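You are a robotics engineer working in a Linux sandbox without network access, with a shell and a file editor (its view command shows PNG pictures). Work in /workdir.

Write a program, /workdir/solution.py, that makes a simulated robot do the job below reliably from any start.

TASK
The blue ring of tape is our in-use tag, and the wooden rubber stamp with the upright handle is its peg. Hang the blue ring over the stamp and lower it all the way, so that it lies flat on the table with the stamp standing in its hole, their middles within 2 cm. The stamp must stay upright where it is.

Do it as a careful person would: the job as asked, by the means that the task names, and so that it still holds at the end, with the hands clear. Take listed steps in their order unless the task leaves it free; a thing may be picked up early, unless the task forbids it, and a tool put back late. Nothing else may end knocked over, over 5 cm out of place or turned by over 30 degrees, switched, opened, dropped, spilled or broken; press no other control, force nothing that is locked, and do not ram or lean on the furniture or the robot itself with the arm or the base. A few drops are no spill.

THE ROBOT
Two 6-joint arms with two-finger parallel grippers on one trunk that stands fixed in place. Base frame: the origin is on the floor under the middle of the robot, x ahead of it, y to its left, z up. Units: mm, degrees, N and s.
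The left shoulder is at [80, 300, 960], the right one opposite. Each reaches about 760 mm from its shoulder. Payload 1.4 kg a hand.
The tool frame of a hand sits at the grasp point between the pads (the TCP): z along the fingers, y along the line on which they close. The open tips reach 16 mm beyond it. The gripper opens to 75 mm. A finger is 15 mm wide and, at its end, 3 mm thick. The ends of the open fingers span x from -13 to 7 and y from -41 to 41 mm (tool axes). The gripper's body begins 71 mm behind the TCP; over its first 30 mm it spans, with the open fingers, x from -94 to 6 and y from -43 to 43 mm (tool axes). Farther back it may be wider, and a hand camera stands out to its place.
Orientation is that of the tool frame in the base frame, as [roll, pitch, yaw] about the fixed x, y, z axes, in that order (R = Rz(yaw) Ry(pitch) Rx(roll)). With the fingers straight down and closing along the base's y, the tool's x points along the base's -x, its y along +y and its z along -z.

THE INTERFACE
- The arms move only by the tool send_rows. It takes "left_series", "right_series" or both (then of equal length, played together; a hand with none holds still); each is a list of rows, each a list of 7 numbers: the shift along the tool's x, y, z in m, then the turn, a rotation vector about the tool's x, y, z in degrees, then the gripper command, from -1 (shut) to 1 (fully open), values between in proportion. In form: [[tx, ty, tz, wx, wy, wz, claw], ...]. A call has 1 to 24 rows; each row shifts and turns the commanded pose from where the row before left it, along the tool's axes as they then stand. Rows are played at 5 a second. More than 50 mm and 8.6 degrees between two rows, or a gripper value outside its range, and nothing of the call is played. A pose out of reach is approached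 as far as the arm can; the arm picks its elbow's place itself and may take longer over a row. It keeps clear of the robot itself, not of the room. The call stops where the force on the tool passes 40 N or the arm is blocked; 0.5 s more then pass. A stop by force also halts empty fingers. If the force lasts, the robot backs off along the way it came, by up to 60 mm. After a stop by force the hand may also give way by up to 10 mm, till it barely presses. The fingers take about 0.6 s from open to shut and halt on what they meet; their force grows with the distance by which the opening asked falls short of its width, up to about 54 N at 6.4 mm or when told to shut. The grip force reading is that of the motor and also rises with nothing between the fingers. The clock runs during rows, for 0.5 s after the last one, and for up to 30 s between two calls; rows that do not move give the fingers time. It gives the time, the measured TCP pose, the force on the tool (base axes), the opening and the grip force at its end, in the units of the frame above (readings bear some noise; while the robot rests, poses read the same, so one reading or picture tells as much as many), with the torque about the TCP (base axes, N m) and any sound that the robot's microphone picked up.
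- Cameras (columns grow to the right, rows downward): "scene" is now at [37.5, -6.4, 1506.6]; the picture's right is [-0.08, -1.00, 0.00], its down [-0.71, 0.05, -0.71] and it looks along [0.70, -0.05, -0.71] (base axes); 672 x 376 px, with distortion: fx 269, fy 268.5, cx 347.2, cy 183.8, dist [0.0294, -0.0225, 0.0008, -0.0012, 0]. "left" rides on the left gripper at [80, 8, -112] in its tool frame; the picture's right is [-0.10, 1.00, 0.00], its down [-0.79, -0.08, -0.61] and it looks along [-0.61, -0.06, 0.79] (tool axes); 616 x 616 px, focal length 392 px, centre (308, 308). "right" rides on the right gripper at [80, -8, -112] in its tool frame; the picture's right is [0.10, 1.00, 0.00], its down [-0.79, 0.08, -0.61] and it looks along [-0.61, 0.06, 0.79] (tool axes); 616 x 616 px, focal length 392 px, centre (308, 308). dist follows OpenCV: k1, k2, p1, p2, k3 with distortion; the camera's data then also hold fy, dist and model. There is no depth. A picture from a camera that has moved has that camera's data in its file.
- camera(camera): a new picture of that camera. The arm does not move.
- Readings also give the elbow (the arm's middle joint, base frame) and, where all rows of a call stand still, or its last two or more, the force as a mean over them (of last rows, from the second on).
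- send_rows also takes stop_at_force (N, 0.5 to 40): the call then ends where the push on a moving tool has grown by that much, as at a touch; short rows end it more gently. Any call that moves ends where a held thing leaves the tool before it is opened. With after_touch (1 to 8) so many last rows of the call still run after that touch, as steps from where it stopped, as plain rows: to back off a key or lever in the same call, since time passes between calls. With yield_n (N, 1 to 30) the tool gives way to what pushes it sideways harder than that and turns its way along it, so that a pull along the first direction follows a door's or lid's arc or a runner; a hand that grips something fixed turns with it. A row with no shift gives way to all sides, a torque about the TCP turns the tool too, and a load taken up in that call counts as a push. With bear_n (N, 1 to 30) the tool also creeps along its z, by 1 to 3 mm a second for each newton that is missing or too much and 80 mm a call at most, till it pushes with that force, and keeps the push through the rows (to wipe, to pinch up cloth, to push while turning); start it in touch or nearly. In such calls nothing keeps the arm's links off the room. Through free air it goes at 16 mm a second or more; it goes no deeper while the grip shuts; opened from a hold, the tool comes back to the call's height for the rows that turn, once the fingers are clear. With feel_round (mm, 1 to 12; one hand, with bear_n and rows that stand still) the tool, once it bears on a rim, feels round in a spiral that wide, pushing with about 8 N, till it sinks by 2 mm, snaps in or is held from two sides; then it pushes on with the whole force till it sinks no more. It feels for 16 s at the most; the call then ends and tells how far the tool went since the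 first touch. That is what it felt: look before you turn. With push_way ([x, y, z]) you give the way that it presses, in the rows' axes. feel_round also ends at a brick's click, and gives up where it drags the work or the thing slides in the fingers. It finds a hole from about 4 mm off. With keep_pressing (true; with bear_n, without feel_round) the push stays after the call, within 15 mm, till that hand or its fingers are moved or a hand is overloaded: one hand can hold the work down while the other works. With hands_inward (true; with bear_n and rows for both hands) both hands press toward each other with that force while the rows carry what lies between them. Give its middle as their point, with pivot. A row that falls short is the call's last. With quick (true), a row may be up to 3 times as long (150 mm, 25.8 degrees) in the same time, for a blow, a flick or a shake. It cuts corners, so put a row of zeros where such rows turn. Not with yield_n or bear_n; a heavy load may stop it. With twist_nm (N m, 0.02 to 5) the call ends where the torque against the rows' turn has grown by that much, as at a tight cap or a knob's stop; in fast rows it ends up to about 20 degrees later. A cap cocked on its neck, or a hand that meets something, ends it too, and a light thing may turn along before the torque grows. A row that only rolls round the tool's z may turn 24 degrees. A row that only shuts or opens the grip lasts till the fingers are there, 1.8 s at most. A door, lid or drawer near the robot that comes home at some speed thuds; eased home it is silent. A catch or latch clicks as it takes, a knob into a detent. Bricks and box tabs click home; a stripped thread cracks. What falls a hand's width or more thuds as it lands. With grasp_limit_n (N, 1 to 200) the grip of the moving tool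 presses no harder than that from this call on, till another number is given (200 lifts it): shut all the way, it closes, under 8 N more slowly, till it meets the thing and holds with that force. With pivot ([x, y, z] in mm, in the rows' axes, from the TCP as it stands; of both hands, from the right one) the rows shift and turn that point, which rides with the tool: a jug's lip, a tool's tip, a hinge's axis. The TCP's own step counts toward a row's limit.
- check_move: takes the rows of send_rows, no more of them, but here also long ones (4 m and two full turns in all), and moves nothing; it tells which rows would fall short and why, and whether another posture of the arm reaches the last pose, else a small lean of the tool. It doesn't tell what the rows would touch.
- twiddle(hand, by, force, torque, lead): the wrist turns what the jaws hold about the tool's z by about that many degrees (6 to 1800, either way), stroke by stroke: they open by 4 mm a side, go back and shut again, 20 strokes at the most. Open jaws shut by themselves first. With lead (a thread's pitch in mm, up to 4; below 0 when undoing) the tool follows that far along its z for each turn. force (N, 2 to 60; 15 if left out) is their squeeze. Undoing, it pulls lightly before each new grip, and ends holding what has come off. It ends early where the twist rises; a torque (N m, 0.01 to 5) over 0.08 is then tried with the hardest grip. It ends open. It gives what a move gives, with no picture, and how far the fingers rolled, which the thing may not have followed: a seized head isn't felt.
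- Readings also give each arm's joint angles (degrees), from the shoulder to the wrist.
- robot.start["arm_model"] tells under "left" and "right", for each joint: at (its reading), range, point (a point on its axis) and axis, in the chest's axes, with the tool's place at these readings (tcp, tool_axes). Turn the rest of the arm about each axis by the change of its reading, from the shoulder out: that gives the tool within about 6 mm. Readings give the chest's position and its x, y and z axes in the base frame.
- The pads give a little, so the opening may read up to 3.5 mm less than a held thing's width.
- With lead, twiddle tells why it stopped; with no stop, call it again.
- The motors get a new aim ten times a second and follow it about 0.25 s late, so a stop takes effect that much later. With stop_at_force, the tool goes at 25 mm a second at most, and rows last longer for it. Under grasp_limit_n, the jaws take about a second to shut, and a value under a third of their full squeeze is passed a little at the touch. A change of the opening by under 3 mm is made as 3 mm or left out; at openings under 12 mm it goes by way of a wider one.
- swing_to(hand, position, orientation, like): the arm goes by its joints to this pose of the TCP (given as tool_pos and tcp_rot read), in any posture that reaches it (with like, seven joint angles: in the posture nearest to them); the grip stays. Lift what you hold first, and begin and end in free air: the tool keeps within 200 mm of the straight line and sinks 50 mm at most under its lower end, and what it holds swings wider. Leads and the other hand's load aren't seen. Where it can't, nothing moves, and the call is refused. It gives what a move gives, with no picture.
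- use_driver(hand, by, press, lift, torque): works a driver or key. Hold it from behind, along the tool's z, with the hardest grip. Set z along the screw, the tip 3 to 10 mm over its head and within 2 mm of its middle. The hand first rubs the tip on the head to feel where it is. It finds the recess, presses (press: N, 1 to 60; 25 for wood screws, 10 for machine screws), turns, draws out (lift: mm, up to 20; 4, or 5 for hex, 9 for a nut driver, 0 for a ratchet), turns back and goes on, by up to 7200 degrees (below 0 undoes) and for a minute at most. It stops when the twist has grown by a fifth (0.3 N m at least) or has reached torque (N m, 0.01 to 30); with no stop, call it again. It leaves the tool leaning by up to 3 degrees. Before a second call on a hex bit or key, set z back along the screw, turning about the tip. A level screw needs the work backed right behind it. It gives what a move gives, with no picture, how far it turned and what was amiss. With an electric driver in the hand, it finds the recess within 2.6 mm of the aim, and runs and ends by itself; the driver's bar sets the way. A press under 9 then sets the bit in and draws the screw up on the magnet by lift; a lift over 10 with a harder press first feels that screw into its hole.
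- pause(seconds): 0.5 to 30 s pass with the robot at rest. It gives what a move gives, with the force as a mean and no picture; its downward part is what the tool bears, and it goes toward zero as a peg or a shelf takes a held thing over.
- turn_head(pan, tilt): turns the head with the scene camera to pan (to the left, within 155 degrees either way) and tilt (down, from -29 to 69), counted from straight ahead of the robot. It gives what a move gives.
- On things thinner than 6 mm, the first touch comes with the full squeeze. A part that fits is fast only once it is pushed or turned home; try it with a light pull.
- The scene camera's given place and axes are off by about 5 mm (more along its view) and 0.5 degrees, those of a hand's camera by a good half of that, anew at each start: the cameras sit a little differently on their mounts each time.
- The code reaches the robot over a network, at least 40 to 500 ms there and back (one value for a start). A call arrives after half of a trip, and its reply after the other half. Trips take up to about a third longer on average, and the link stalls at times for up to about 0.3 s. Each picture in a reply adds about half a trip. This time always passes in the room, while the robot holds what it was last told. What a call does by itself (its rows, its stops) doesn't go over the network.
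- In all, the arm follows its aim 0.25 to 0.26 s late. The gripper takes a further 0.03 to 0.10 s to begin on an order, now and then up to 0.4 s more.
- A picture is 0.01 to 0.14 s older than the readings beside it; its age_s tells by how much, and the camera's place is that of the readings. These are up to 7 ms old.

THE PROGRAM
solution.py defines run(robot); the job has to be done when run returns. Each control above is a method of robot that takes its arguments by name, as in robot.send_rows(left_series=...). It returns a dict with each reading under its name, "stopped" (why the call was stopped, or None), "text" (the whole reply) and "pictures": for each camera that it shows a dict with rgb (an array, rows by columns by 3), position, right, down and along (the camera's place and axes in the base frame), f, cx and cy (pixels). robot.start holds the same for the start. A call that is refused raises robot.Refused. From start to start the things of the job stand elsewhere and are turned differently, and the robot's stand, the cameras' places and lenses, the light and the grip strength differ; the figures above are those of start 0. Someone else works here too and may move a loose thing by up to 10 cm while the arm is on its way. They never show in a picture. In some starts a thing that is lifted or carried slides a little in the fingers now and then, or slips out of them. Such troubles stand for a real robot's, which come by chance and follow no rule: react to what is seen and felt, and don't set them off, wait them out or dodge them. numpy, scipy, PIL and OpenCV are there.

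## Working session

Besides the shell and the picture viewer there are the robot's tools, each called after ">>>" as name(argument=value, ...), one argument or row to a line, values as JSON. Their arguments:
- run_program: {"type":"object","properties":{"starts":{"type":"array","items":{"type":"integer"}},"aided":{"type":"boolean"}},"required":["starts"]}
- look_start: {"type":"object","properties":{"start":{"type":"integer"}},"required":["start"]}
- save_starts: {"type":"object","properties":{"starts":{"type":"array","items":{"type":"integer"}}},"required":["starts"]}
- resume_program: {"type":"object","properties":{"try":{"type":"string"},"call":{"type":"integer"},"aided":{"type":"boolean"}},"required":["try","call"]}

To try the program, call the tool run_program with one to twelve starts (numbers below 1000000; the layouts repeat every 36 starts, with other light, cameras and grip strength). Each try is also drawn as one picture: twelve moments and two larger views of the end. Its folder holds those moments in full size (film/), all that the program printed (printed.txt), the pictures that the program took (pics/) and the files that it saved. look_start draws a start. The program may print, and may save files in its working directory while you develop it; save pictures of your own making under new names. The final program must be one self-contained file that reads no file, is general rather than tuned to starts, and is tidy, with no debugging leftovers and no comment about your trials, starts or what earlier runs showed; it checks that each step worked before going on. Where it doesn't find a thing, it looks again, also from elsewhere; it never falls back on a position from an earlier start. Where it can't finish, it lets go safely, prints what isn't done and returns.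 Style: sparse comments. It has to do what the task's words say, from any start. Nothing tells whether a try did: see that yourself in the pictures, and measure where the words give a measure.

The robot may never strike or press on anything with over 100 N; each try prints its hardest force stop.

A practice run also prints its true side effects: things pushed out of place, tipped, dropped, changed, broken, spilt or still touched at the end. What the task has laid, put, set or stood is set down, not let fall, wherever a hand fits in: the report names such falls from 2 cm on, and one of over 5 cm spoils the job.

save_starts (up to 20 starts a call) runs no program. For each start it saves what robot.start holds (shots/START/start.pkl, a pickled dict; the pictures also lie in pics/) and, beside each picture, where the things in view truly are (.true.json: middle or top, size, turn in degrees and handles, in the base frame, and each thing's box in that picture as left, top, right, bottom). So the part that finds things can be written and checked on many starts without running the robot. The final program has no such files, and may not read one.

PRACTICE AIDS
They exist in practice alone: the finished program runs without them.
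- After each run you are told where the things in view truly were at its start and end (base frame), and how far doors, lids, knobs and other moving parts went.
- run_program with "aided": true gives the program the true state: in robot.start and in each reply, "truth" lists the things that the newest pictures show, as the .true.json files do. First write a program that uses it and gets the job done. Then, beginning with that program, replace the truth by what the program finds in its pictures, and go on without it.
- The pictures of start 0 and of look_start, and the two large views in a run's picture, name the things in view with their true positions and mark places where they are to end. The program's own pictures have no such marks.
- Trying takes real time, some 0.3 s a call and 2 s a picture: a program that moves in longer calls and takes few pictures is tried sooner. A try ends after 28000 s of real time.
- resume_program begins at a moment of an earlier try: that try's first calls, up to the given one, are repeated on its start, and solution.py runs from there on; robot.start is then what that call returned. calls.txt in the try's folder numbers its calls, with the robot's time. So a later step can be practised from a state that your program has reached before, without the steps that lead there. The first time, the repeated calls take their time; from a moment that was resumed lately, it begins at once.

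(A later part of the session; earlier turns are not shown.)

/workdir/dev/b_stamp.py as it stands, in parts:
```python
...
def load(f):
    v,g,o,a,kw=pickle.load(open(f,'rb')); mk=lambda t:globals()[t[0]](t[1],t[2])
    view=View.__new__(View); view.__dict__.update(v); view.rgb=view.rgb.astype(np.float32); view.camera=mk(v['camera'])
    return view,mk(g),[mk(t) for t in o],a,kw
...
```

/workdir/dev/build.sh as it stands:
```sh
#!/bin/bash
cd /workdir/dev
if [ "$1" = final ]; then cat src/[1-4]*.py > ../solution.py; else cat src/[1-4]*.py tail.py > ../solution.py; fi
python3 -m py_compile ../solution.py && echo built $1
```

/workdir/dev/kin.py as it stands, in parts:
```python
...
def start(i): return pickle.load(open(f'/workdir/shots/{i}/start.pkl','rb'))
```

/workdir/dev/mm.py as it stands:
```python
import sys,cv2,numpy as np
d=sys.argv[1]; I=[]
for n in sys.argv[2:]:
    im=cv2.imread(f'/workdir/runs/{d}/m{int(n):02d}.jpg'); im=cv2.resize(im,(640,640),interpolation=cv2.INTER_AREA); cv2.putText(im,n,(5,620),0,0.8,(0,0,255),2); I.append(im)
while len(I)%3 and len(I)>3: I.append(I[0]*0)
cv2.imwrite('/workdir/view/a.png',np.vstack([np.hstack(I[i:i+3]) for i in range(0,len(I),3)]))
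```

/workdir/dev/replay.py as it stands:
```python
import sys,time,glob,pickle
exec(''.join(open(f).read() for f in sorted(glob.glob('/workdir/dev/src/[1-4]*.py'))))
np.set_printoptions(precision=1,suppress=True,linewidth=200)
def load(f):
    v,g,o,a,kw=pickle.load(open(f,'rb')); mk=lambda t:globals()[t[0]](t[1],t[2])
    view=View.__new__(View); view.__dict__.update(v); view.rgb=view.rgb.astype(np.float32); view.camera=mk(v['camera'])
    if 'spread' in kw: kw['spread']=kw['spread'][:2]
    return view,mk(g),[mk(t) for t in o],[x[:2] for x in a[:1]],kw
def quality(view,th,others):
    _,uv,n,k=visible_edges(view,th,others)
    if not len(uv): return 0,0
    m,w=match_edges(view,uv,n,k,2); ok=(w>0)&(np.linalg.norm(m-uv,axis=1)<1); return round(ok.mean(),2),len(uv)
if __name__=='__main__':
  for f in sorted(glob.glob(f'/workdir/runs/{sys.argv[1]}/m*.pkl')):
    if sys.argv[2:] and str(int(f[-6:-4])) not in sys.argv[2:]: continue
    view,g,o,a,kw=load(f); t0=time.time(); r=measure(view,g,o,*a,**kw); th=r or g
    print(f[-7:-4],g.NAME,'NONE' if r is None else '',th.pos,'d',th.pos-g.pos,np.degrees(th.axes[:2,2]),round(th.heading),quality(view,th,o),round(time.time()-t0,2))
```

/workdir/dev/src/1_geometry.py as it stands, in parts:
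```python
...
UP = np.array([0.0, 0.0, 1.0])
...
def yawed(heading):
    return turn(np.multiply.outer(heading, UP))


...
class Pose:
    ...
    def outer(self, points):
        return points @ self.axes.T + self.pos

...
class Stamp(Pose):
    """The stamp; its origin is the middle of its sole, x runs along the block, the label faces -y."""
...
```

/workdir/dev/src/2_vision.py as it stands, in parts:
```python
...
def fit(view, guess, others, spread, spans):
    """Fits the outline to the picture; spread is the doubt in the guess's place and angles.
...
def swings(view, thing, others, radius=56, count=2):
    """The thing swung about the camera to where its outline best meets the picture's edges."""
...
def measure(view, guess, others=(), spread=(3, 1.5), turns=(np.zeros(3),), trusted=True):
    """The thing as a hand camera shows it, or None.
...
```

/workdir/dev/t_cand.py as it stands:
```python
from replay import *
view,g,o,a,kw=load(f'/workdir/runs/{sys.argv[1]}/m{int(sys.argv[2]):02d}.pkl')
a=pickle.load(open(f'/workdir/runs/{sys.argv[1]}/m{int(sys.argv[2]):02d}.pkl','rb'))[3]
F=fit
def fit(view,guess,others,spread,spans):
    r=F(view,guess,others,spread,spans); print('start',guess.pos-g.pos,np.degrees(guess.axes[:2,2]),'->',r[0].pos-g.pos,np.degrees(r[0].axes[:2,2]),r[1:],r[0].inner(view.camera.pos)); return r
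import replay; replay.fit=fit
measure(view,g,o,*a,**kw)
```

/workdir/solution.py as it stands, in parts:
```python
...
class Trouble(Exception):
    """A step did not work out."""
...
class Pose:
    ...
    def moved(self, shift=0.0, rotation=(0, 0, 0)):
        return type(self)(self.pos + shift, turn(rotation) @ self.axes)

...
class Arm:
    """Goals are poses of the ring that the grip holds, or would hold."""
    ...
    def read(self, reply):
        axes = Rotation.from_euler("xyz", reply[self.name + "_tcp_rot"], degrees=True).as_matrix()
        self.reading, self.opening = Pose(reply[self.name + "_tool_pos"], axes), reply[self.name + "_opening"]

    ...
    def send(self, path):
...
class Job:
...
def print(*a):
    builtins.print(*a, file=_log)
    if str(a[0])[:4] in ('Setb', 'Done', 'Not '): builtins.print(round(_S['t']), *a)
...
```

```bash
cd /workdir/dev; cat > faults.py <<'E'

# ================= development fault injection =================
import os, zlib
_mode = {}
_run2 = run
_hang, _steer, _pick, _carry = Job.hang, Arm.steer, Job.pick, Arm.carry
def run(robot):
    T = [t for t in robot.start['truth'] if 'stamp' in t['name']][0]
    key = (int(T['centre'][0]), int(T['centre'][1]))
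    _mode.update(m=MODES.get(key), used=False, n=0)
    builtins.print('mode', _mode['m'], key)
    _run2(robot)
def _drop(arm):
    _mode['used'] = True; print('!! injected drop'); arm.jaws = 40
    arm.robot.send_rows(**{arm.name + '_series': [[0, 0, 0, 0, 0, 0, 0.1]] * 4})
    arm.jaws = 0; arm.held = None; arm.send([arm.aim] * 4)
    raise Trouble('injected drop')
def _fsteer(arm, goal, step, within=2.0, tries=4):
    m = _mode['m']
    if m and m[0] == 'drop' and not _mode['used'] and _mode.get('hanging') and goal.pos[2] - _mode['job'].stamp.pos[2] < m[1] + 8:
        _steer(arm, goal @ Pose((m[2], m[3], 0)), step, within, tries); _drop(arm)
    return _steer(arm, goal, step, within, tries)
def _fhang(job, arm):
    m = _mode['m']; _mode.update(job=job, hanging=True)
    if m and m[0] == 'stamp' and not _mode['used']:
        _mode['used'] = True; job.stamp = job.stamp.moved(np.array([m[1], m[2], 0.]))
    if m and m[0] == 'slid' and not _mode['used']:
        _mode['used'] = True; _mode['hanging'] = False; raise Trouble('injected slide')
    try: return _hang(job, arm)
    finally: _mode['hanging'] = False
def _fpick(job, arm, grip):
    m = _mode['m']
    if m and m[0] == 'ring' and not _mode['used']:
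        _mode['used'] = True; job.ring = job.ring.moved(np.array([m[1], m[2], 0.]))
    return _pick(job, arm, grip)
Arm.steer, Job.hang, Job.pick = _fsteer, _fhang, _fpick
E
cat > mkfault.py <<'E'
import json,sys,glob
modes=eval(sys.argv[1]); M={}
for s,m in modes.items():
    T=json.load(open(glob.glob(f'/workdir/shots/{s%36}/pics/*scene.true.json')[0]))['things']
    t=[t for t in T if 'stamp' in t['name']][0]; M[(int(t['centre'][0]),int(t['centre'][1]))]=m
open('/workdir/solution.py','a').write(f'\nMODES={M!r}\n'+open('/workdir/dev/faults.py').read())
print(list(modes))
E
./build.sh; python3 mkfault.py "{72:('drop',106,0,0),73:('drop',70,0,0),74:('drop',29,0,0),75:('drop',46,-8,0),76:('drop',46,0,10),77:('drop',106,-15,0),80:('stamp',60,50),81:('stamp',-20,-40),82:('ring',-50,60),84:('ring',25,-20),85:('slid',),86:('drop',106,-35,0)}"; python3 -m py_compile ../solution.py
```

```text
built
[72, 73, 74, 75, 76, 77, 80, 81, 82, 84, 85, 86]
```

>>> run_program(
  starts=[72,73,74,75,76,77,80,81,82,84,85,86],
  aided=true,
)

```text
start 72: the program ran to its end; ended at 146 s after 96 calls; force stops 0; side effects: none; picture: runs/013_start72/film.png
truly, at the start (base frame, mm): masking tape middle [572.0, -164.0, 912.0], turned 85.0 degrees; work table top [820.0, 350.0, 900.0], turned -90.0 degrees; rubber stamp middle [576.0, -1.0, 939.0], turned -90.0 degrees; masking tape middle [600.0, 260.0, 912.0], turned -90.0 degrees
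truly, at the end (base frame, mm): masking tape middle [576.0, 0.0, 912.0], turned 119.0 degrees; work table top [820.0, 350.0, 900.0], turned -90.0 degrees; rubber stamp middle [576.0, -1.0, 939.0], turned -90.0 degrees
mode ('drop', 106, 0, 0) (576, -1)
53 Setback: injected drop.
146 Done: the blue ring lies flat round the stamp.

start 73: the program ran to its end; ended at 84 s after 46 calls; force stops 0; side effects: blue tape was dropped, not set down; picture: runs/013_start73/film.png
truly, at the start (base frame, mm): masking tape middle [518.0, -222.0, 912.0], turned -20.0 degrees; work table top [770.0, 250.0, 900.0], turned -90.0 degrees; rubber stamp middle [458.0, -18.0, 939.0], turned -90.0 degrees; masking tape middle [550.0, 160.0, 912.0], turned -90.0 degrees
truly, at the end (base frame, mm): masking tape middle [458.0, -16.0, 912.0], turned 36.0 degrees; work table top [770.0, 250.0, 900.0], turned -90.0 degrees; rubber stamp middle [458.0, -18.0, 939.0], turned -90.0 degrees
mode ('drop', 70, 0, 0) (458, -18)
54 Setback: injected drop.
84 Done: the blue ring lies flat round the stamp.

start 74: the program ran to its end; ended at 91 s after 53 calls; force stops 0; side effects: none; picture: runs/013_start74/film.png
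truly, at the start (base frame, mm): masking tape middle [510.0, -158.0, 912.0], turned 75.0 degrees; work table top [770.0, 350.0, 900.0], turned -90.0 degrees; rubber stamp middle [422.0, 22.0, 939.0], turned -90.0 degrees; masking tape middle [550.0, 260.0, 912.0], turned -90.0 degrees
truly, at the end (base frame, mm): masking tape middle [420.0, 24.0, 912.0], turned 124.0 degrees; work table top [770.0, 350.0, 900.0], turned -90.0 degrees; rubber stamp middle [422.0, 22.0, 939.0], turned -90.0 degrees
mode ('drop', 29, 0, 0) (422, 22)
60 Setback: injected drop.
91 Done: the blue ring lies flat round the stamp.

start 75: the program ran to its end; ended at 136 s after 105 calls; force stops 0; side effects: none; picture: runs/013_start75/film.png
truly, at the start (base frame, mm): masking tape middle [489.0, -107.0, 912.0], turned -93.0 degrees; work table top [820.0, 250.0, 900.0], turned -90.0 degrees; rubber stamp middle [469.0, 95.0, 939.0], turned -90.0 degrees; masking tape middle [600.0, 160.0, 912.0], turned -90.0 degrees
truly, at the end (base frame, mm): masking tape middle [470.0, 96.0, 912.0], turned -89.0 degrees; work table top [820.0, 250.0, 900.0], turned -90.0 degrees; rubber stamp middle [468.0, 95.0, 939.0], turned -92.0 degrees
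mode ('drop', 46, -8, 0) (469, 95)
60 Setback: injected drop.
136 Done: the blue ring lies flat round the stamp.

start 76: the program ran to its end; ended at 229 s after 160 calls; force stops 0; side effects: none; picture: runs/013_start76/film.png
truly, at the start (base frame, mm): masking tape middle [605.0, -122.0, 912.0], turned 62.0 degrees; work table top [820.0, 300.0, 900.0], turned -90.0 degrees; rubber stamp middle [466.0, 27.0, 939.0], turned -90.0 degrees; masking tape middle [600.0, 210.0, 912.0], turned -90.0 degrees
truly, at the end (base frame, mm): masking tape middle [465.0, 25.0, 912.0], turned 128.0 degrees; work table top [820.0, 300.0, 900.0], turned -90.0 degrees; rubber stamp middle [462.0, 24.0, 939.0], turned -85.0 degrees
mode ('drop', 46, 0, 10) (466, 27)
66 Setback: injected drop.
120 Setback: the stamp is no longer where it was seen.
229 Done: the blue ring lies flat round the stamp.

start 77: the program ran to its end; ended at 114 s after 54 calls; force stops 0; side effects: blue tape was dropped, not set down; picture: runs/013_start77/film.png
truly, at the start (base frame, mm): masking tape middle [543.0, -193.0, 912.0], turned -27.0 degrees; work table top [820.0, 300.0, 900.0], turned -90.0 degrees; rubber stamp middle [539.0, -46.0, 939.0], turned -90.0 degrees; masking tape middle [600.0, 210.0, 912.0], turned -90.0 degrees
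truly, at the end (base frame, mm): masking tape middle [543.0, -44.0, 912.0], turned 17.0 degrees; work table top [820.0, 300.0, 900.0], turned -90.0 degrees; rubber stamp middle [541.0, -42.0, 939.0], turned -90.0 degrees
mode ('drop', 106, -15, 0) (539, -46)
33 Setback: the blue ring is no longer where it was seen.
83 Setback: injected drop.
114 Done: the blue ring lies flat round the stamp.

start 80: the program ran to its end; ended at 171 s after 106 calls; force stops 0; side effects: none; picture: runs/013_start80/film.png
truly, at the start (base frame, mm): masking tape middle [655.0, -156.0, 912.0], turned 129.0 degrees; work table top [870.0, 300.0, 900.0], turned -90.0 degrees; rubber stamp middle [526.0, 45.0, 939.0], turned -90.0 degrees; masking tape middle [650.0, 210.0, 912.0], turned -90.0 degrees
truly, at the end (base frame, mm): masking tape middle [526.0, 46.0, 912.0], turned 167.0 degrees; work table top [870.0, 300.0, 900.0], turned -90.0 degrees; rubber stamp middle [526.0, 45.0, 939.0], turned -90.0 degrees
mode ('stamp', 60, 50) (526, 45)
48 Setback: the ring has slid too far in the fingers.
171 Done: the blue ring lies flat round the stamp.

start 81: the program ran to its end; ended at 90 s after 74 calls; force stops 0; side effects: none; picture: runs/013_start81/film.png
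truly, at the start (base frame, mm): masking tape middle [579.0, -86.0, 912.0], turned 130.0 degrees; work table top [870.0, 300.0, 900.0], turned -90.0 degrees; rubber stamp middle [589.0, 41.0, 939.0], turned -90.0 degrees; masking tape middle [650.0, 210.0, 912.0], turned -90.0 degrees
truly, at the end (base frame, mm): masking tape middle [591.0, 42.0, 912.0], turned 159.0 degrees; work table top [870.0, 300.0, 900.0], turned -90.0 degrees; rubber stamp middle [589.0, 41.0, 939.0], turned -90.0 degrees
mode ('stamp', -20, -40) (589, 41)
90 Done: the blue ring lies flat round the stamp.

start 82: the program ran to its end; ended at 137 s after 99 calls; force stops 0; side effects: none; picture: runs/013_start82/film.png
truly, at the start (base frame, mm): masking tape middle [604.0, -150.0, 912.0], turned -168.0 degrees; work table top [820.0, 300.0, 900.0], turned -90.0 degrees; rubber stamp middle [537.0, 11.0, 939.0], turned -90.0 degrees; masking tape middle [600.0, 210.0, 912.0], turned -90.0 degrees
truly, at the end (base frame, mm): masking tape middle [538.0, 13.0, 912.0], turned -143.0 degrees; work table top [820.0, 300.0, 900.0], turned -90.0 degrees; rubber stamp middle [537.0, 11.0, 939.0], turned -90.0 degrees
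mode ('ring', -50, 60) (537, 11)
32 Setback: the blue ring is no longer where it was seen.
59 Setback: the blue ring is no longer where it was seen.
137 Done: the blue ring lies flat round the stamp.

start 84: the program ran to its end; ended at 106 s after 79 calls; force stops 0; side effects: none; picture: runs/013_start84/film.png
truly, at the start (base frame, mm): masking tape middle [575.0, -117.0, 912.0], turned -80.0 degrees; work table top [820.0, 300.0, 900.0], turned -90.0 degrees; rubber stamp middle [551.0, 56.0, 939.0], turned -90.0 degrees; masking tape middle [600.0, 210.0, 912.0], turned -90.0 degrees
truly, at the end (base frame, mm): masking tape middle [552.0, 57.0, 912.0], turned -37.0 degrees; work table top [820.0, 300.0, 900.0], turned -90.0 degrees; rubber stamp middle [551.0, 56.0, 939.0], turned -90.0 degrees
mode ('ring', 25, -20) (551, 56)
32 Setback: the blue ring is no longer where it was seen.
106 Done: the blue ring lies flat round the stamp.

start 85: the program ran to its end; ended at 190 s after 134 calls; force stops 0; side effects: none; picture: runs/013_start85/film.png
truly, at the start (base frame, mm): masking tape middle [658.0, -206.0, 912.0], turned 173.0 degrees; work table top [870.0, 250.0, 900.0], turned -90.0 degrees; rubber stamp middle [572.0, -32.0, 939.0], turned -90.0 degrees; masking tape middle [650.0, 160.0, 912.0], turned -90.0 degrees
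truly, at the end (base frame, mm): masking tape middle [572.0, -32.0, 912.0], turned -127.0 degrees; work table top [870.0, 250.0, 900.0], turned -90.0 degrees; rubber stamp middle [572.0, -32.0, 939.0], turned -90.0 degrees
mode ('slid',) (572, -32)
33 Setback: the blue ring is no longer where it was seen.
71 Setback: injected slide.
190 Done: the blue ring lies flat round the stamp.

start 86: the program ran to its end; ended at 157 s after 110 calls; force stops 0; side effects: none; picture: runs/013_start86/film.png
truly, at the start (base frame, mm): masking tape middle [624.0, -150.0, 912.0], turned 83.0 degrees; work table top [820.0, 350.0, 900.0], turned -90.0 degrees; rubber stamp middle [493.0, 104.0, 939.0], turned -90.0 degrees; masking tape middle [600.0, 260.0, 912.0], turned -90.0 degrees
truly, at the end (base frame, mm): masking tape middle [494.0, 104.0, 912.0], turned 130.0 degrees; work table top [820.0, 350.0, 900.0], turned -90.0 degrees; rubber stamp middle [493.0, 104.0, 939.0], turned -90.0 degrees
mode ('drop', 106, -35, 0) (493, 104)
34 Setback: the blue ring is no longer where it was seen.
80 Setback: injected drop.
157 Done: the blue ring lies flat round the stamp.
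```

```bash
cd /workdir/dev; for s in 77 82 85 86; do echo "== $s"; grep -E "^<< survey|^ M|Setback|>> pick" ../runs/013_start$s/log.txt | head -11 | cut -c1-230; done
```

```text
== 77
<< survey [ 534.4 -187.3  900. ] [534.7 -42.5 900. ] -100 [mask [543.0, -193.0, 912.0] t0] [rubb [539.0, -46.0, 939.0] t0 y-90.0]
 M1 blue ring  [ 548.8 -189.8  919.7] d[14.3 -2.5 19.7] tilt [-3.5 -1.2] h-1 q0.99/324 0.1s [mask [543.0, -193.0, 912.0] t0] [rubb [539.0, -46.0, 939.0] t0 y-90.0]
 M2 stamp  [535.9 -41.1 913.2] d[-5.   6.5  2. ] tilt [-0.2 -0.1] h-91 q0.98/252 0.7s [mask [543.0, -193.0, 912.0] t0] [rubb [539.0, -46.0, 939.0] t0 y-90.0] [mask [600.0, 210.0, 912.0] t0]
>> pick 26.7
 M3 blue ring NONE [ 540.7 -192.5  911.1] d[0. 0. 0.] tilt [-0.  0.] h-1 q0.03/271 0.3s [mask [464.0, -196.0, 912.0] t0] [rubb [539.0, -46.0, 939.0] t0 y-90.0] [mask [600.0, 210.0, 912.0] t0]
Setback: the blue ring is no longer where it was seen.
<< survey [ 454.6 -190.4  900. ] [534.7 -42.5 900. ] -80 [mask [464.0, -196.0, 912.0] t0] [rubb [539.0, -46.0, 939.0] t0 y-90.0]
 M4 blue ring  [ 459.9 -194.4  912.2] d[ 5.3 -4.  12.2] tilt [ 0.1 -0.1] h0 q0.99/324 0.2s [mask [464.0, -196.0, 912.0] t0] [rubb [539.0, -46.0, 939.0] t0 y-90.0]
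 M5 stamp  [536.4 -41.  912.8] d[-3.9  5.7  0.5] tilt [-0.2 -0.2] h-91 q0.99/252 0.8s [mask [464.0, -196.0, 912.0] t0] [rubb [539.0, -46.0, 939.0] t0 y-90.0] [mask [600.0, 210.0, 912.0] t0]
>> pick 54.9
 M6 blue ring  [ 459.4 -191.5  912.1] d[-0.7  3.1 -0.3] tilt [-0.  -0.6] h0 q0.94/290 0.0s [mask [464.0, -196.0, 912.0] t0] [rubb [539.0, -46.0, 939.0] t0 y-90.0] [mask [600.0, 210.0, 912.0] t0]
== 82
<< survey [ 579.4 -143.1  900. ] [516.9  13.6 900. ] -80 [mask [604.0, -150.0, 912.0] t0] [rubb [537.0, 11.0, 939.0] t0 y-90.0]
 M1 blue ring  [ 596.1 -148.4  886.9] d[ 16.6  -5.3 -13.1] tilt [ 2.9 -2. ] h-0 q0.99/325 0.0s [mask [604.0, -150.0, 912.0] t0] [rubb [537.0, 11.0, 939.0] t0 y-90.0] [mask [600.0, 210.0, 912.0] t0]
 M2 stamp  [536.7   5.6 893.9] d[-4.7  2.8  0.8] tilt [ 0.1 -0.3] h-91 q0.98/247 0.8s [mask [604.0, -150.0, 912.0] t0] [rubb [537.0, 11.0, 939.0] t0 y-90.0] [mask [600.0, 210.0, 912.0] t0]
>> pick 25.8
 M3 blue ring NONE [554.  -93.9 893.1] d[0. 0. 0.] tilt [-0.  0.] h0 q0.04/278 0.3s [mask [604.0, -150.0, 912.0] t0] [rubb [537.0, 11.0, 939.0] t0 y-90.0] [mask [600.0, 210.0, 912.0] t0]
Setback: the blue ring is no longer where it was seen.
<< survey [ 579.4 -143.1  900. ] [519.2  13.7 900. ] -80 [mask [604.0, -150.0, 912.0] t0] [rubb [537.0, 11.0, 939.0] t0 y-90.0]
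 M4 blue ring  [ 603.7 -153.8  893.3] d[ 24.3 -10.7  -6.7] tilt [0. 0.] h-2 q1.00/325 0.2s [mask [604.0, -150.0, 912.0] t0] [rubb [537.0, 11.0, 939.0] t0 y-90.0] [mask [600.0, 210.0, 912.0] t0]
 M5 stamp  [537.    5.6 894.2] d[-6.5  2.6  0.9] tilt [ 0.1 -0.4] h-91 q0.98/247 0.8s [mask [604.0, -150.0, 912.0] t0] [rubb [537.0, 11.0, 939.0] t0 y-90.0] [mask [600.0, 210.0, 912.0] t0]
>> pick 52.4
 M6 blue ring NONE [ 603.7 -153.7  893.4] d[0. 0. 0.] tilt [-0. -0.] h-2 q0.06/272 0.3s [mask [525.0, -113.0, 912.0] t0] [rubb [537.0, 11.0, 939.0] t0 y-90.0] [mask [600.0, 210.0, 912.0] t0] [foam [995.0, 28.0, 903.0] t0]
== 85
<< survey [ 655.9 -197.8  900. ] [570.8 -23.  900. ] -80 [mask [658.0, -206.0, 912.0] t0] [rubb [572.0, -32.0, 939.0] t0 y-90.0]
 M1 blue ring  [ 658.7 -206.7  893.4] d[ 2.8 -8.9 -6.6] tilt [0.7 1. ] h0 q1.00/325 0.0s [mask [658.0, -206.0, 912.0] t0] [rubb [572.0, -32.0, 939.0] t0 y-90.0] [mask [650.0, 160.0, 912.0] t0]
 M2 stamp  [573.8 -30.7 897. ] d[-1.7 -1.5  1.8] tilt [ 0.1 -0.4] h-89 q0.96/247 0.8s [mask [658.0, -206.0, 912.0] t0] [rubb [572.0, -32.0, 939.0] t0 y-90.0] [mask [650.0, 160.0, 912.0] t0]
>> pick 25.8
 M3 blue ring NONE [ 660.5 -203.9  895.2] d[0. 0. 0.] tilt [-0. -0.] h-0 q0.06/281 0.2s [mask [615.0, -255.0, 912.0] t0] [rubb [572.0, -32.0, 939.0] t0 y-90.0] [mask [650.0, 160.0, 912.0] t0] [foam [1045.0, -22.0, 903.0] t0]
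Setback: the blue ring is no longer where it was seen.
<< survey [ 611.3 -247.8  900. ] [570.8 -23.  900. ] -80 [mask [615.0, -255.0, 912.0] t0] [rubb [572.0, -32.0, 939.0] t0 y-90.0]
 M4 blue ring  [ 617.  -253.4  895. ] d[ 5.7 -5.7 -5. ] tilt [0.1 0.1] h0 q0.99/324 0.0s [mask [615.0, -255.0, 912.0] t0] [rubb [572.0, -32.0, 939.0] t0 y-90.0]
 M5 stamp  [574.2 -30.6 897. ] d[-2.5 -2.   1.8] tilt [ 0.  -0.5] h-89 q0.96/247 0.8s [mask [615.0, -255.0, 912.0] t0] [rubb [572.0, -32.0, 939.0] t0 y-90.0] [mask [650.0, 160.0, 912.0] t0]
>> pick 53.5
 M6 blue ring  [ 617.6 -256.3  897.3] d[ 0.4 -3.1  2.1] tilt [-0.2  0. ] h-0 q1.00/259 0.0s [mask [615.0, -255.0, 912.0] t0] [rubb [572.0, -32.0, 939.0] t0 y-90.0] [mask [650.0, 160.0, 912.0] t0]
== 86
<< survey [ 623.3 -150.   900. ] [494.  103.8 900. ] -80 [mask [624.0, -150.0, 912.0] t0] [rubb [493.0, 104.0, 939.0] t0 y-90.0]
 M1 blue ring  [ 621.5 -141.8  897.2] d[-1.8  8.2 -2.8] tilt [ 1.1 -3. ] h-0 q1.00/324 0.0s [mask [624.0, -150.0, 912.0] t0] [rubb [493.0, 104.0, 939.0] t0 y-90.0]
 M2 stamp  [491.3 104.5 900.2] d[-3.9  0.4  2.5] tilt [ 0.2 -0.8] h-90 q0.97/247 0.8s [mask [624.0, -150.0, 912.0] t0] [rubb [493.0, 104.0, 939.0] t0 y-90.0] [mask [600.0, 260.0, 912.0] t0]
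>> pick 26.6
 M3 blue ring NONE [ 624.5 -149.8  897.6] d[0. 0. 0.] tilt [-0.  0.] h0 q0.02/282 0.3s [mask [606.0, -217.0, 912.0] t0] [rubb [493.0, 104.0, 939.0] t0 y-90.0] [mask [600.0, 260.0, 912.0] t0] [foam [995.0, 78.0, 903.0] t0]
Setback: the blue ring is no longer where it was seen.
<< survey [ 603. -216.  900.] [494.  103.8 900. ] -100 [mask [606.0, -217.0, 912.0] t0] [rubb [493.0, 104.0, 939.0] t0 y-90.0]
 M4 blue ring  [ 606.5 -216.4  897.8] d[ 3.5 -0.4 -2.2] tilt [0.1 0. ] h0 q0.99/325 0.0s [mask [606.0, -217.0, 912.0] t0] [rubb [493.0, 104.0, 939.0] t0 y-90.0]
 M5 stamp  [491.7 104.7 900.5] d[-6.   1.2  2.5] tilt [ 0.2 -0.7] h-90 q0.96/247 0.7s [mask [606.0, -217.0, 912.0] t0] [rubb [493.0, 104.0, 939.0] t0 y-90.0] [mask [600.0, 260.0, 912.0] t0]
>> pick 55.3
 M6 blue ring  [ 605.8 -216.7  898.3] d[-0.9 -0.4  0.3] tilt [-0. -0.] h0 q1.00/274 0.0s [mask [606.0, -217.0, 912.0] t0] [rubb [493.0, 104.0, 939.0] t0 y-90.0] [mask [600.0, 260.0, 912.0] t0]
```

```bash
cd /workdir/dev; grep -E "^<<|^ M|Setback|>> |!!" ../runs/013_start76/log.txt | sed -n '20,100p' | cut -c1-230
```

```text
 M9 blue ring  [458.6  35.8 985.6] d[0.2 0.4 0.2] tilt [0.1 0.2] h70 q0.93/203 0.0s [mask [466.0, 26.0, 986.0] t1] [rubb [466.0, 27.0, 939.0] t0 y-90.0] [mask [600.0, 210.0, 912.0] t0]
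 M10 stamp  [458.9  38.  912.6] d[-0.8  2.  -1. ] tilt [ 0.  -0.7] h-92 q0.91/144 0.0s [mask [466.0, 26.0, 986.0] t1] [rubb [466.0, 27.0, 939.0] t0 y-90.0] [mask [600.0, 210.0, 912.0] t0]
!! injected drop
Setback: injected drop.
>> survey 65.9
<< survey [454.7  38.1 900. ] [459.  37. 900.] -92 [mask [453.0, 38.0, 925.0] t13] [rubb [466.0, 27.0, 939.0] t0 y-90.0]
>> plan 76.2
<< plan right [-5.  46.5 21.5] [  0. -45.   0.] 
>> examine 76.2
 M11 blue ring  [447.8  49.  929.9] d[-6.8 10.8 29.9] tilt [-2.7  9.8] h3 q0.95/292 0.2s [mask [453.0, 38.0, 925.0] t13] [rubb [466.0, 27.0, 939.0] t0 y-90.0] [mask [600.0, 210.0, 912.0] t0]
 M12 stamp  [459.4  41.  916.1] d[ 7.3 -6.8 -3.8] tilt [ 1. -3.] h-92 q0.96/114 0.6s [mask [453.0, 38.0, 925.0] t13] [rubb [466.0, 27.0, 939.0] t0 y-90.0] [mask [600.0, 210.0, 912.0] t0]
<< examine done False apart 14.0 dz 13.8
>> plan 89.5
<< plan right [-5.  46.5 21.5] [  0. -45.   0.] 
>> pick 89.5
 M13 blue ring  [439.9  51.2 924.8] d[-7.9  2.2 -5.1] tilt [-2.5  9.1] h5 q0.96/256 0.2s [mask [453.0, 38.0, 925.0] t13] [rubb [466.0, 27.0, 939.0] t0 y-90.0] [mask [600.0, 210.0, 912.0] t0]
 M14 blue ring  [441.   48.  924.4] d[ 1.1 -3.1 -0.4] tilt [-3.3  9. ] h5 q0.95/216 0.0s [mask [452.0, 38.0, 925.0] t13] [rubb [466.0, 27.0, 939.0] t0 y-90.0] [mask [600.0, 210.0, 912.0] t0]
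 M15 blue ring  [441.8  46.4 924.7] d[ 0.8 -1.6  0.3] tilt [-5.2  8.9] h5 q0.92/211 0.0s [mask [452.0, 38.0, 925.0] t14] [rubb [466.0, 27.0, 939.0] t0 y-90.0] [mask [600.0, 210.0, 912.0] t0]
 M16 blue ring  [438.9  48.  955.2] d[-3.3  0.4  0.6] tilt [-5.7  8. ] h5 q0.93/179 0.0s [mask [449.0, 38.0, 954.0] t13] [rubb [462.0, 24.0, 939.0] t0 y-85.0] [mask [600.0, 210.0, 912.0] t0]
<< pick right grip [ 0.6 45.9 21.7] [  0.8 -41.8  -0.4] skew [-1.3  4.   1.3]
>> hang 110.9
 M17 blue ring  [457.8  40.8 955.7] d[ 0.2 -0.2 -0.4] tilt [ 0.3 -0.2] h71 q0.91/180 0.0s [mask [463.0, 33.0, 956.0] t0] [rubb [462.0, 24.0, 939.0] t0 y-85.0] [mask [600.0, 210.0, 912.0] t0]
 M18 stamp  [460.8  34.5 905.4] d[  1.3  -6.5 -10.7] tilt [3.  3.5] h-90 q0.74/138 0.2s [mask [463.0, 33.0, 956.0] t0] [rubb [462.0, 24.0, 939.0] t0 y-85.0] [mask [600.0, 210.0, 912.0] t0]
 M19 blue ring  [463.   39.8 940.1] d[-0.   0.5  0. ] tilt [-0.   0.1] h71 q0.91/173 0.0s [mask [468.0, 31.0, 940.0] t5] [rubb [462.0, 24.0, 939.0] t0 y-85.0] [mask [600.0, 210.0, 912.0] t0]
 M20 stamp NONE [464.6  38.9 906.7] d[0. 0. 0.] tilt [-0. -0.] h-90 q0.16/89 0.2s [mask [468.0, 31.0, 940.0] t5] [rubb [462.0, 24.0, 939.0] t0 y-85.0] [mask [600.0, 210.0, 912.0] t0]
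Setback: the stamp is no longer where it was seen.
>> set_down 120.4
 M21 blue ring  [ 524.  -125.6  948.2] d[-0.7  0.3 -0.8] tilt [ 0.  -0.3] h20 q0.97/211 0.0s [mask [529.0, -133.0, 949.0] t5] [rubb [462.0, 24.0, 939.0] t0 y-85.0] [mask [600.0, 210.0, 912.0] t0]
>> let_go 137.2
>> survey 143.7
<< survey [ 533.  -130.4  900. ] [459.8  24.1 900. ] -80 [mask [535.0, -132.0, 912.0] t0] [rubb [462.0, 24.0, 939.0] t0 y-85.0]
>> plan 152.6
<< plan right [-5.  46.5 21.5] [  0. -45.   0.] 
>> examine 152.6
 M22 blue ring  [ 543.4 -124.9  923.9] d[10.3  5.5 23.9] tilt [-4.7 -2.3] h0 q0.99/325 0.2s [mask [535.0, -132.0, 912.0] t0] [rubb [462.0, 24.0, 939.0] t0 y-85.0]
 M23 stamp  [458.2  31.8 915.1] d[-1.4  7.3  3.4] tilt [ 0.2 -0.4] h-87 q0.96/252 0.8s [mask [535.0, -132.0, 912.0] t0] [rubb [462.0, 24.0, 939.0] t0 y-85.0] [mask [600.0, 210.0, 912.0] t0]
<< examine done False apart 178.2 dz -3.4
>> plan 164.7
<< plan right [-5.  46.5 21.5] [  0. -45.   0.] 
>> pick 164.7
 M24 blue ring  [ 528.4 -124.9  913.1] d[-4.4  5.2  1.5] tilt [ 0.2 -0.9] h0 q1.00/290 0.0s [mask [535.0, -132.0, 912.0] t0] [rubb [462.0, 24.0, 939.0] t0 y-85.0] [mask [600.0, 210.0, 912.0] t0]
 M25 blue ring  [ 527.5 -122.9  913.5] d[-1.1  3.  -0.2] tilt [ 0.1 -0.1] h0 q0.99/248 0.0s [mask [535.0, -132.0, 912.0] t0] [rubb [462.0, 24.0, 939.0] t0 y-85.0] [mask [600.0, 210.0, 912.0] t0]
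 M26 blue ring  [ 522.1 -127.   941. ] d[-5.  -5.   0.3] tilt [0. 0.] h0 q1.00/208 0.0s [mask [529.0, -135.0, 938.0] t0] [rubb [462.0, 24.0, 939.0] t0 y-85.0] [mask [600.0, 210.0, 912.0] t0]
<< pick right grip [ 1.9 45.6 22. ] [  0.1 -45.   -0.1] skew [ 1.   4.9 -1. ]
>> hang 182.7
 M27 blue ring  [ 452.5   12.6 1024.8] d[-0.   0.2 -0.6] tilt [0.1 0.2] h75 q0.93/209 0.0s [mask [458.0, 5.0, 1023.0] t4] [rubb [462.0, 24.0, 939.0] t0 y-85.0] [mask [600.0, 210.0, 912.0] t0]
 M28 stamp  [463.6  25.1 915.4] d[ 5.4 -6.7  0.4] tilt [-3.3  3. ] h-87 q0.96/125 0.1s [mask [458.0, 5.0, 1023.0] t4] [rubb [462.0, 24.0, 939.0] t0 y-85.0] [mask [600.0, 210.0, 912.0] t0]
 M29 blue ring  [454.9  33.  985.4] d[ 0.1 -0.   0. ] tilt [ 0.  -0.1] h75 q0.92/209 0.0s [mask [461.0, 24.0, 986.0] t1] [rubb [462.0, 24.0, 939.0] t0 y-85.0] [mask [600.0, 210.0, 912.0] t0]
 M30 stamp  [455.6  34.2 912.1] d[-0.4  2.2 -0.6] tilt [ 0.  -0.8] h-87 q0.90/137 0.0s [mask [461.0, 24.0, 986.0] t1] [rubb [462.0, 24.0, 939.0] t0 y-85.0] [mask [600.0, 210.0, 912.0] t0]
 M31 blue ring  [454.   33.4 958. ] d[-0.3  0.1  0.1] tilt [-0.1  0.2] h75 q0.93/184 0.0s [mask [460.0, 25.0, 958.0] t0] [rubb [462.0, 24.0, 939.0] t0 y-85.0] [mask [600.0, 210.0, 912.0] t0]
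 M32 stamp  [455.9  33.  912.5] d[0.3 0.1 0.3] tilt [ 0.1 -0.2] h-87 q0.99/133 0.0s [mask [460.0, 25.0, 958.0] t0] [rubb [462.0, 24.0, 939.0] t0 y-85.0] [mask [600.0, 210.0, 912.0] t0]
 M33 blue ring  [454.1  33.3 942.5] d[-0.   0.3  0.3] tilt [-0.1  0. ] h75 q0.90/175 0.0s [mask [459.0, 25.0, 943.0] t0] [rubb [462.0, 24.0, 939.0] t0 y-85.0] [mask [600.0, 210.0, 912.0] t0]
 M34 stamp  [457.1  32.  912.3] d[ 1.  -0.7 -0.4] tilt [-0.1  0. ] h-87 q0.97/86 0.0s [mask [459.0, 25.0, 943.0] t0] [rubb [462.0, 24.0, 939.0] t0 y-85.0] [mask [600.0, 210.0, 912.0] t0]
 M35 blue ring  [456.   31.8 940.5] d[ 0.3 -0.5 -0.3] tilt [ 0.3 -0.3] h75 q0.90/178 0.0s [mask [461.0, 24.0, 941.0] t0] [rubb [462.0, 24.0, 939.0] t0 y-85.0] [mask [600.0, 210.0, 912.0] t0]
 M36 stamp  [457.7  31.3 912. ] d[ 0.7 -0.8 -0.2] tilt [-0.1  0.1] h-88 q0.97/76 0.0s [mask [461.0, 24.0, 941.0] t0] [rubb [462.0, 24.0, 939.0] t0 y-85.0] [mask [600.0, 210.0, 912.0] t0]
 M37 blue ring  [456.8  31.6 923.7] d[ 0.5 -0.5  0.4] tilt [ 0.1 -0. ] h75 q0.93/188 0.0s [mask [462.0, 23.0, 924.0] t0] [rubb [462.0, 24.0, 939.0] t0 y-85.0] [mask [600.0, 210.0, 912.0] t0]
 M38 blue ring  [458.7  34.9 913.1] d[-0.3  0.8 -0.2] tilt [-0.7 -0.7] h75 q0.93/190 0.0s [mask [465.0, 25.0, 913.0] t1] [rubb [462.0, 24.0, 939.0] t0 y-85.0] [mask [600.0, 210.0, 912.0] t0]
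>> let_go 208.5
<< hang skews [array([0., 0., 0.]), array([-1.6,  3.7,  1.7])]
>> examine 215.4
 M39 blue ring  [459.4  38.7 917.3] d[0.8 3.8 4.2] tilt [ 1.  -3.3] h75 q0.98/298 0.0s [mask [465.0, 25.0, 912.0] t0] [rubb [462.0, 24.0, 939.0] t0 y-85.0] [mask [600.0, 210.0, 912.0] t0]
 M40 stamp  [459.1  28.2 914.7] d[-1.5  0.6  0.6] tilt [ 0.1 -0.2] h-87 q0.95/155 0.6s [mask [465.0, 25.0, 912.0] t0] [rubb [462.0, 24.0, 939.0] t0 y-85.0] [mask [600.0, 210.0, 912.0] t0]
<< examine done True apart 3.9 dz -0.3
```

```bash
cd /workdir/dev; python3 mm.py 013_start76 11 12 15 17 18 20; python3 t_cand.py 013_start76 18;  python3 t_cand.py 013_start76 20
```

```text
start [0. 0. 0.] [0. 0.] -> [ 1.   1.2 -0.3] [0.1 0. ] (38, 68) [115.8 -81.6  91.3]
start [-5.5  2.  -2.2] [1.2 0.3] -> [-4.8  0.5 -1.3] [-1.5  2.3] (65, 44) [116.8 -76.   89.8]
start [  0.7 -11.1 -11.7] [2.2 4.6] -> [  1.4  -6.6 -10.7] [3.  3.6] (101, 37) [113.8 -87.1  90.6]
start [-5.5  2.  -2.2] [1.2 0.3] -> [-4.8  0.5 -1.3] [-1.5  2.3] (65, 44) [116.8 -76.   89.8]
start [  0.7 -11.1 -11.7] [2.2 4.6] -> [  1.4  -6.6 -10.7] [3.  3.6] (101, 37) [113.8 -87.1  90.6]
start [0. 0. 0.] [-0. -0.] -> [-4.1 -1.2  3.1] [-2. -3.] (54, 29) [103.3 -79.2  90.4]
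start [-2.   0.7 -1. ] [0.5 0.2] -> [-1.2  1.6 -0.2] [-3.1 -1.8] (57, 25) [108.5 -79.5  93.2]
start [-1.  -2.2 -3.7] [0.9 1.3] -> [-1.2  1.6 -0.2] [-3.  -1.8] (57, 26) [108.5 -79.5  93.2]
start [-2.   0.7 -1. ] [0.5 0.2] -> [-1.2  1.6 -0.2] [-3.1 -1.8] (57, 25) [108.5 -79.5  93.2]
start [-1.  -2.2 -3.7] [0.9 1.3] -> [-1.2  1.6 -0.2] [-3.  -1.8] (57, 26) [108.5 -79.5  93.2]
```

View /workdir/view/a.png

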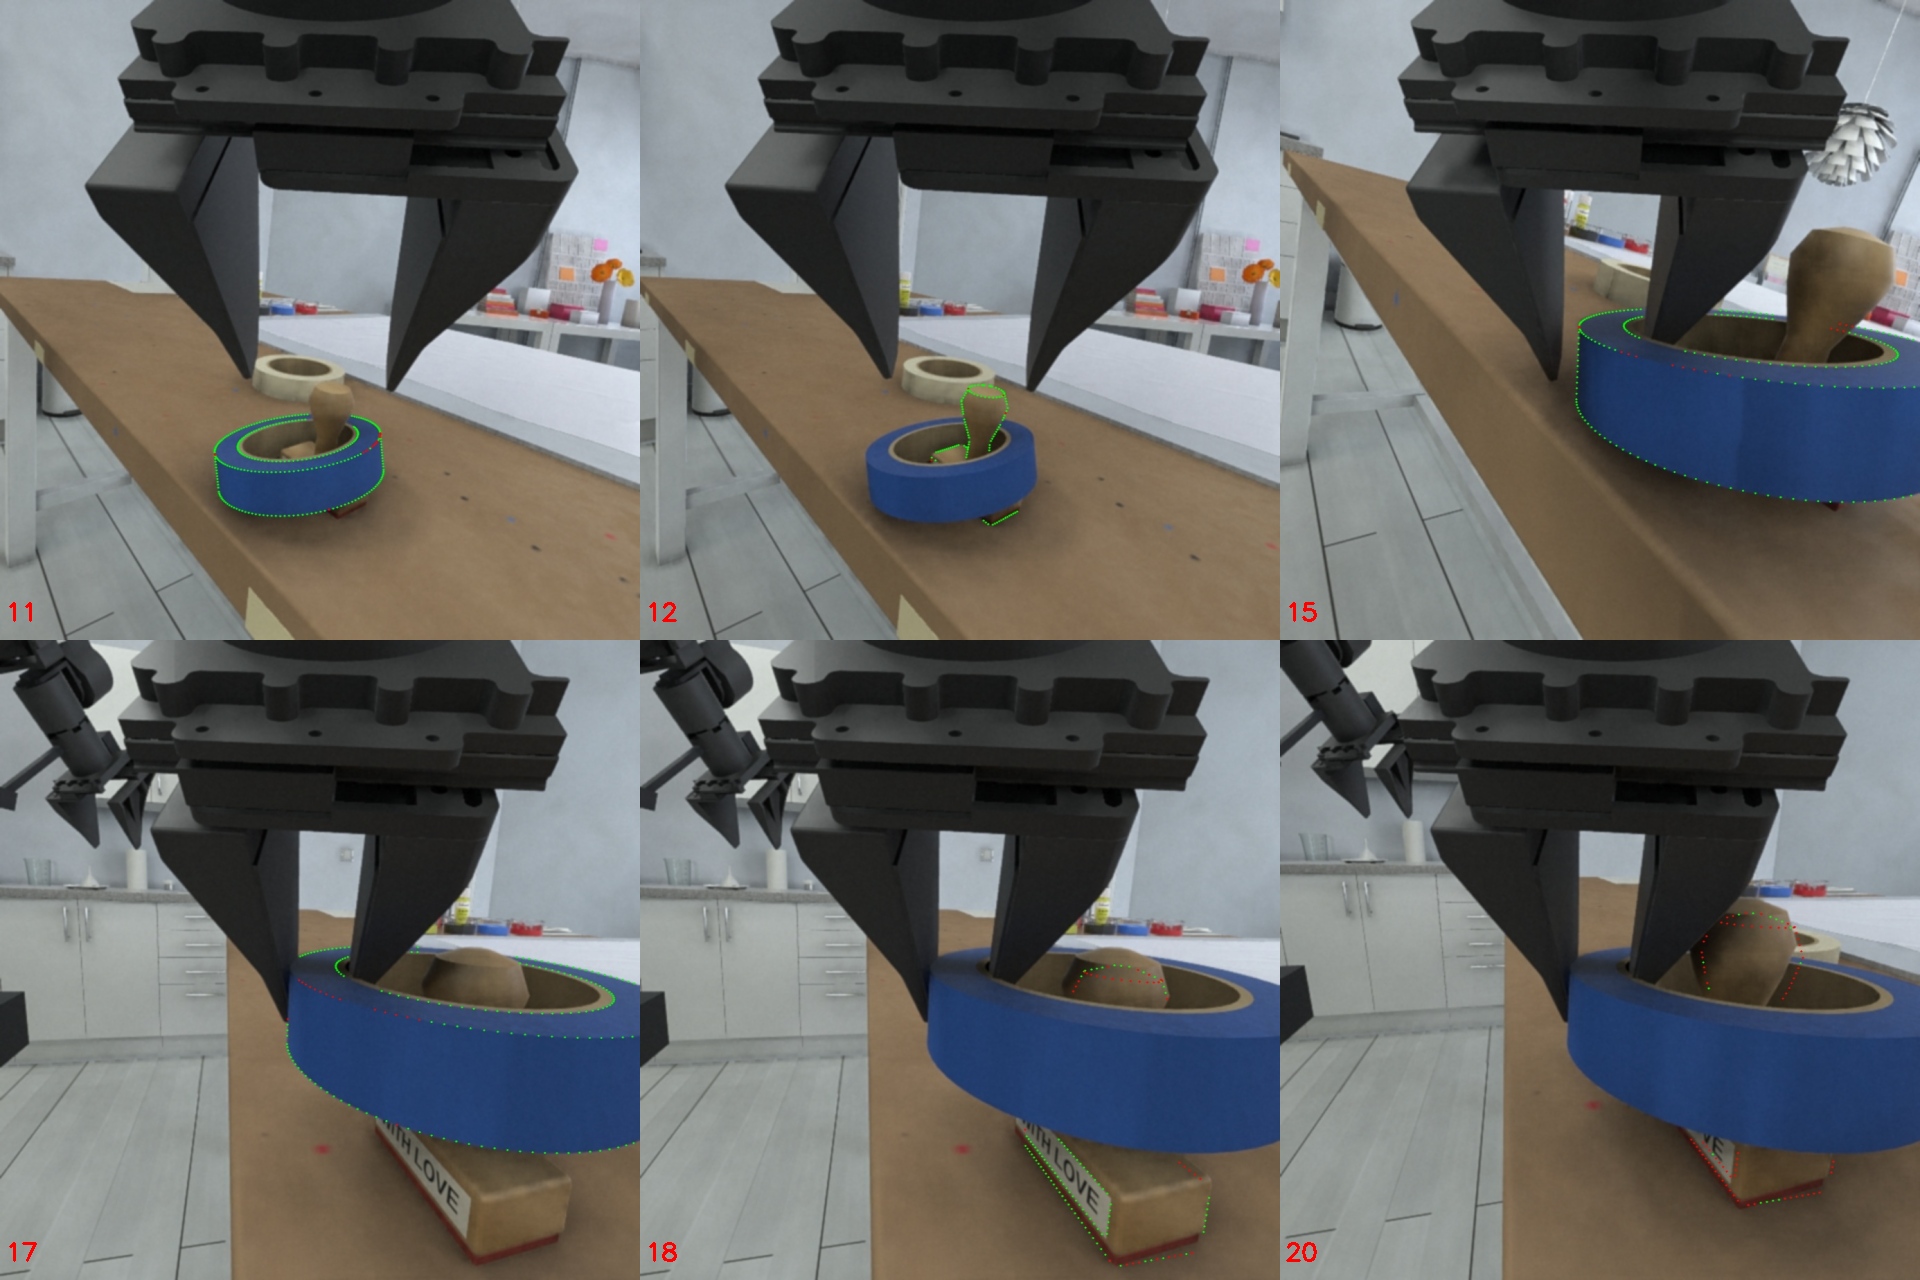

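```bash
cd /workdir/dev; cat > t1.py <<'E'
from replay import *
for n in (18,20):
    view,g,o,a,kw=load(f'/workdir/runs/013_start76/m{n:02d}.pkl')
    for T in ((0,-25,25,180,155,205),(0,-12,12),(0,-16,16,180,164,196)):
        t0=time.time(); r=measure(view,g,o,turns=np.outer(T,UP)); 
        print(n,T,None if r is None else (r.pos-g.pos,np.degrees(r.axes[:2,2]),round(r.heading),quality(view,r,o)),round(time.time()-t0,1))
E
python3 t1.py
```

```text
18 (0, -25, 25, 180, 155, 205) (array([  1.4,  -6.6, -10.7]), array([3. , 3.6]), -91, (np.float64(0.75), 138)) 1.0
18 (0, -12, 12) (array([  1.4,  -6.6, -10.7]), array([3. , 3.6]), -91, (np.float64(0.75), 138)) 0.5
18 (0, -16, 16, 180, 164, 196) (array([  1.4,  -6.6, -10.7]), array([3. , 3.6]), -91, (np.float64(0.75), 138)) 1.0
20 (0, -25, 25, 180, 155, 205) None 0.9
20 (0, -12, 12) None 0.5
20 (0, -16, 16, 180, 164, 196) None 0.9
```

```bash
cd /workdir/dev; cat > t1.py <<'E'
from replay import *
view,g,o,a,kw=load(f'/workdir/runs/013_start76/m18.pkl')
print(g.pos,g.heading)
r,m,x=fit(view,Stamp((457,32,912),yawed(-87)),o,(15,6),(12,8,6,4,2,2)); print(r.pos,np.degrees(r.axes[:2,2]),r.heading,m,x)
for yaw in (0,5,-5,10):
  for s in swings(view,g.moved(0,yaw*UP),o,count=4):
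    r,m,x=fit(view,s,o,(15,6),(12,8,6,4,2,2)); print(yaw,s.pos-g.pos,'->',r.pos,np.degrees(r.axes[:2,2]),round(r.heading),m,x)
for d in [(0,-8,0),(0,8,0),(8,0,0),(-8,0,0)]:
    r,m,x=fit(view,g.moved(np.array(d)),o,(15,6),(12,8,6,4,2,2)); print(d,'->',r.pos,np.degrees(r.axes[:2,2]),round(r.heading),m,x)
E
python3 t1.py
```

```text
[459.4  41.  916.1] -92.07938837001313
[456.6  32.1 912.2] [-0.1 -0.3] -87.27157280992357 129 8
0 [-5.5  2.  -2.2] -> [454.6  41.6 914.7] [-1.5  2.3] -89 65 44
0 [  0.7 -11.1 -11.7] -> [460.8  34.5 905.3] [3.  3.6] -91 101 37
0 [-3.6 -0.9 -4.2] -> [455.8  45.2 912.2] [ 1.  -5.1] -83 74 49
0 [ 2.6 -4.4 -2.9] -> [461.9  33.3 912. ] [3.4 8.4] -95 46 74
5 [-6.1  2.3 -2.3] -> [454.3  40.4 915.1] [-1.3  1. ] -88 68 44
5 [ -0.7  -9.3 -11.1] -> [459.6  36.  907.1] [ 2.3 -0.1] -87 94 40
5 [-4.4 -0.9 -4.9] -> [455.7  45.2 912.3] [ 1.  -5.2] -83 73 50
5 [ 2. -4. -3.] -> [461.7  34.7 912.7] [0.5 4.1] -91 57 64
-5 [-5.1  2.8 -0.9] -> [454.3  50.8 914.2] [-0.2 -0.8] -87 52 38
-5 [6.5 2.1 9.2] -> [459.4  41.7 924.1] [ 3.  -1.2] -86 50 35
-5 [ 5.4 -8.  -4.5] -> [463.4  32.2 913.2] [-4.8 -0.8] -96 46 81
-5 [-0.9  5.1  5.9] -> [456.7  43.2 921.8] [1.2 0.9] -96 32 46
10 [ 2. -4. -3.] -> [461.6  34.6 912.8] [0.7 4.4] -91 59 63
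10 [-6.9  2.3 -3. ] -> [454.3  36.3 915.5] [-1.5  1.9] -89 76 44
10 [ 0.3 -1.1 -1.1] -> [459.1  40.1 917. ] [-3.  -6.1] -82 44 73
10 [2.3 3.3 6.5] -> [462.1  42.8 921.8] [-0.3  1.2] -88 49 35
(0, -8, 0) -> [460.2  34.6 917.2] [-2.5 -3.2] -90 40 79
(0, 8, 0) -> [462.4  51.6 915.1] [-3.7 -2.5] -95 35 51
(8, 0, 0) -> [467.   41.  917.3] [-3.9 -3.3] -85 40 65
(-8, 0, 0) -> [454.5  45.4 914.3] [-0.7  1.2] -89 64 37
```

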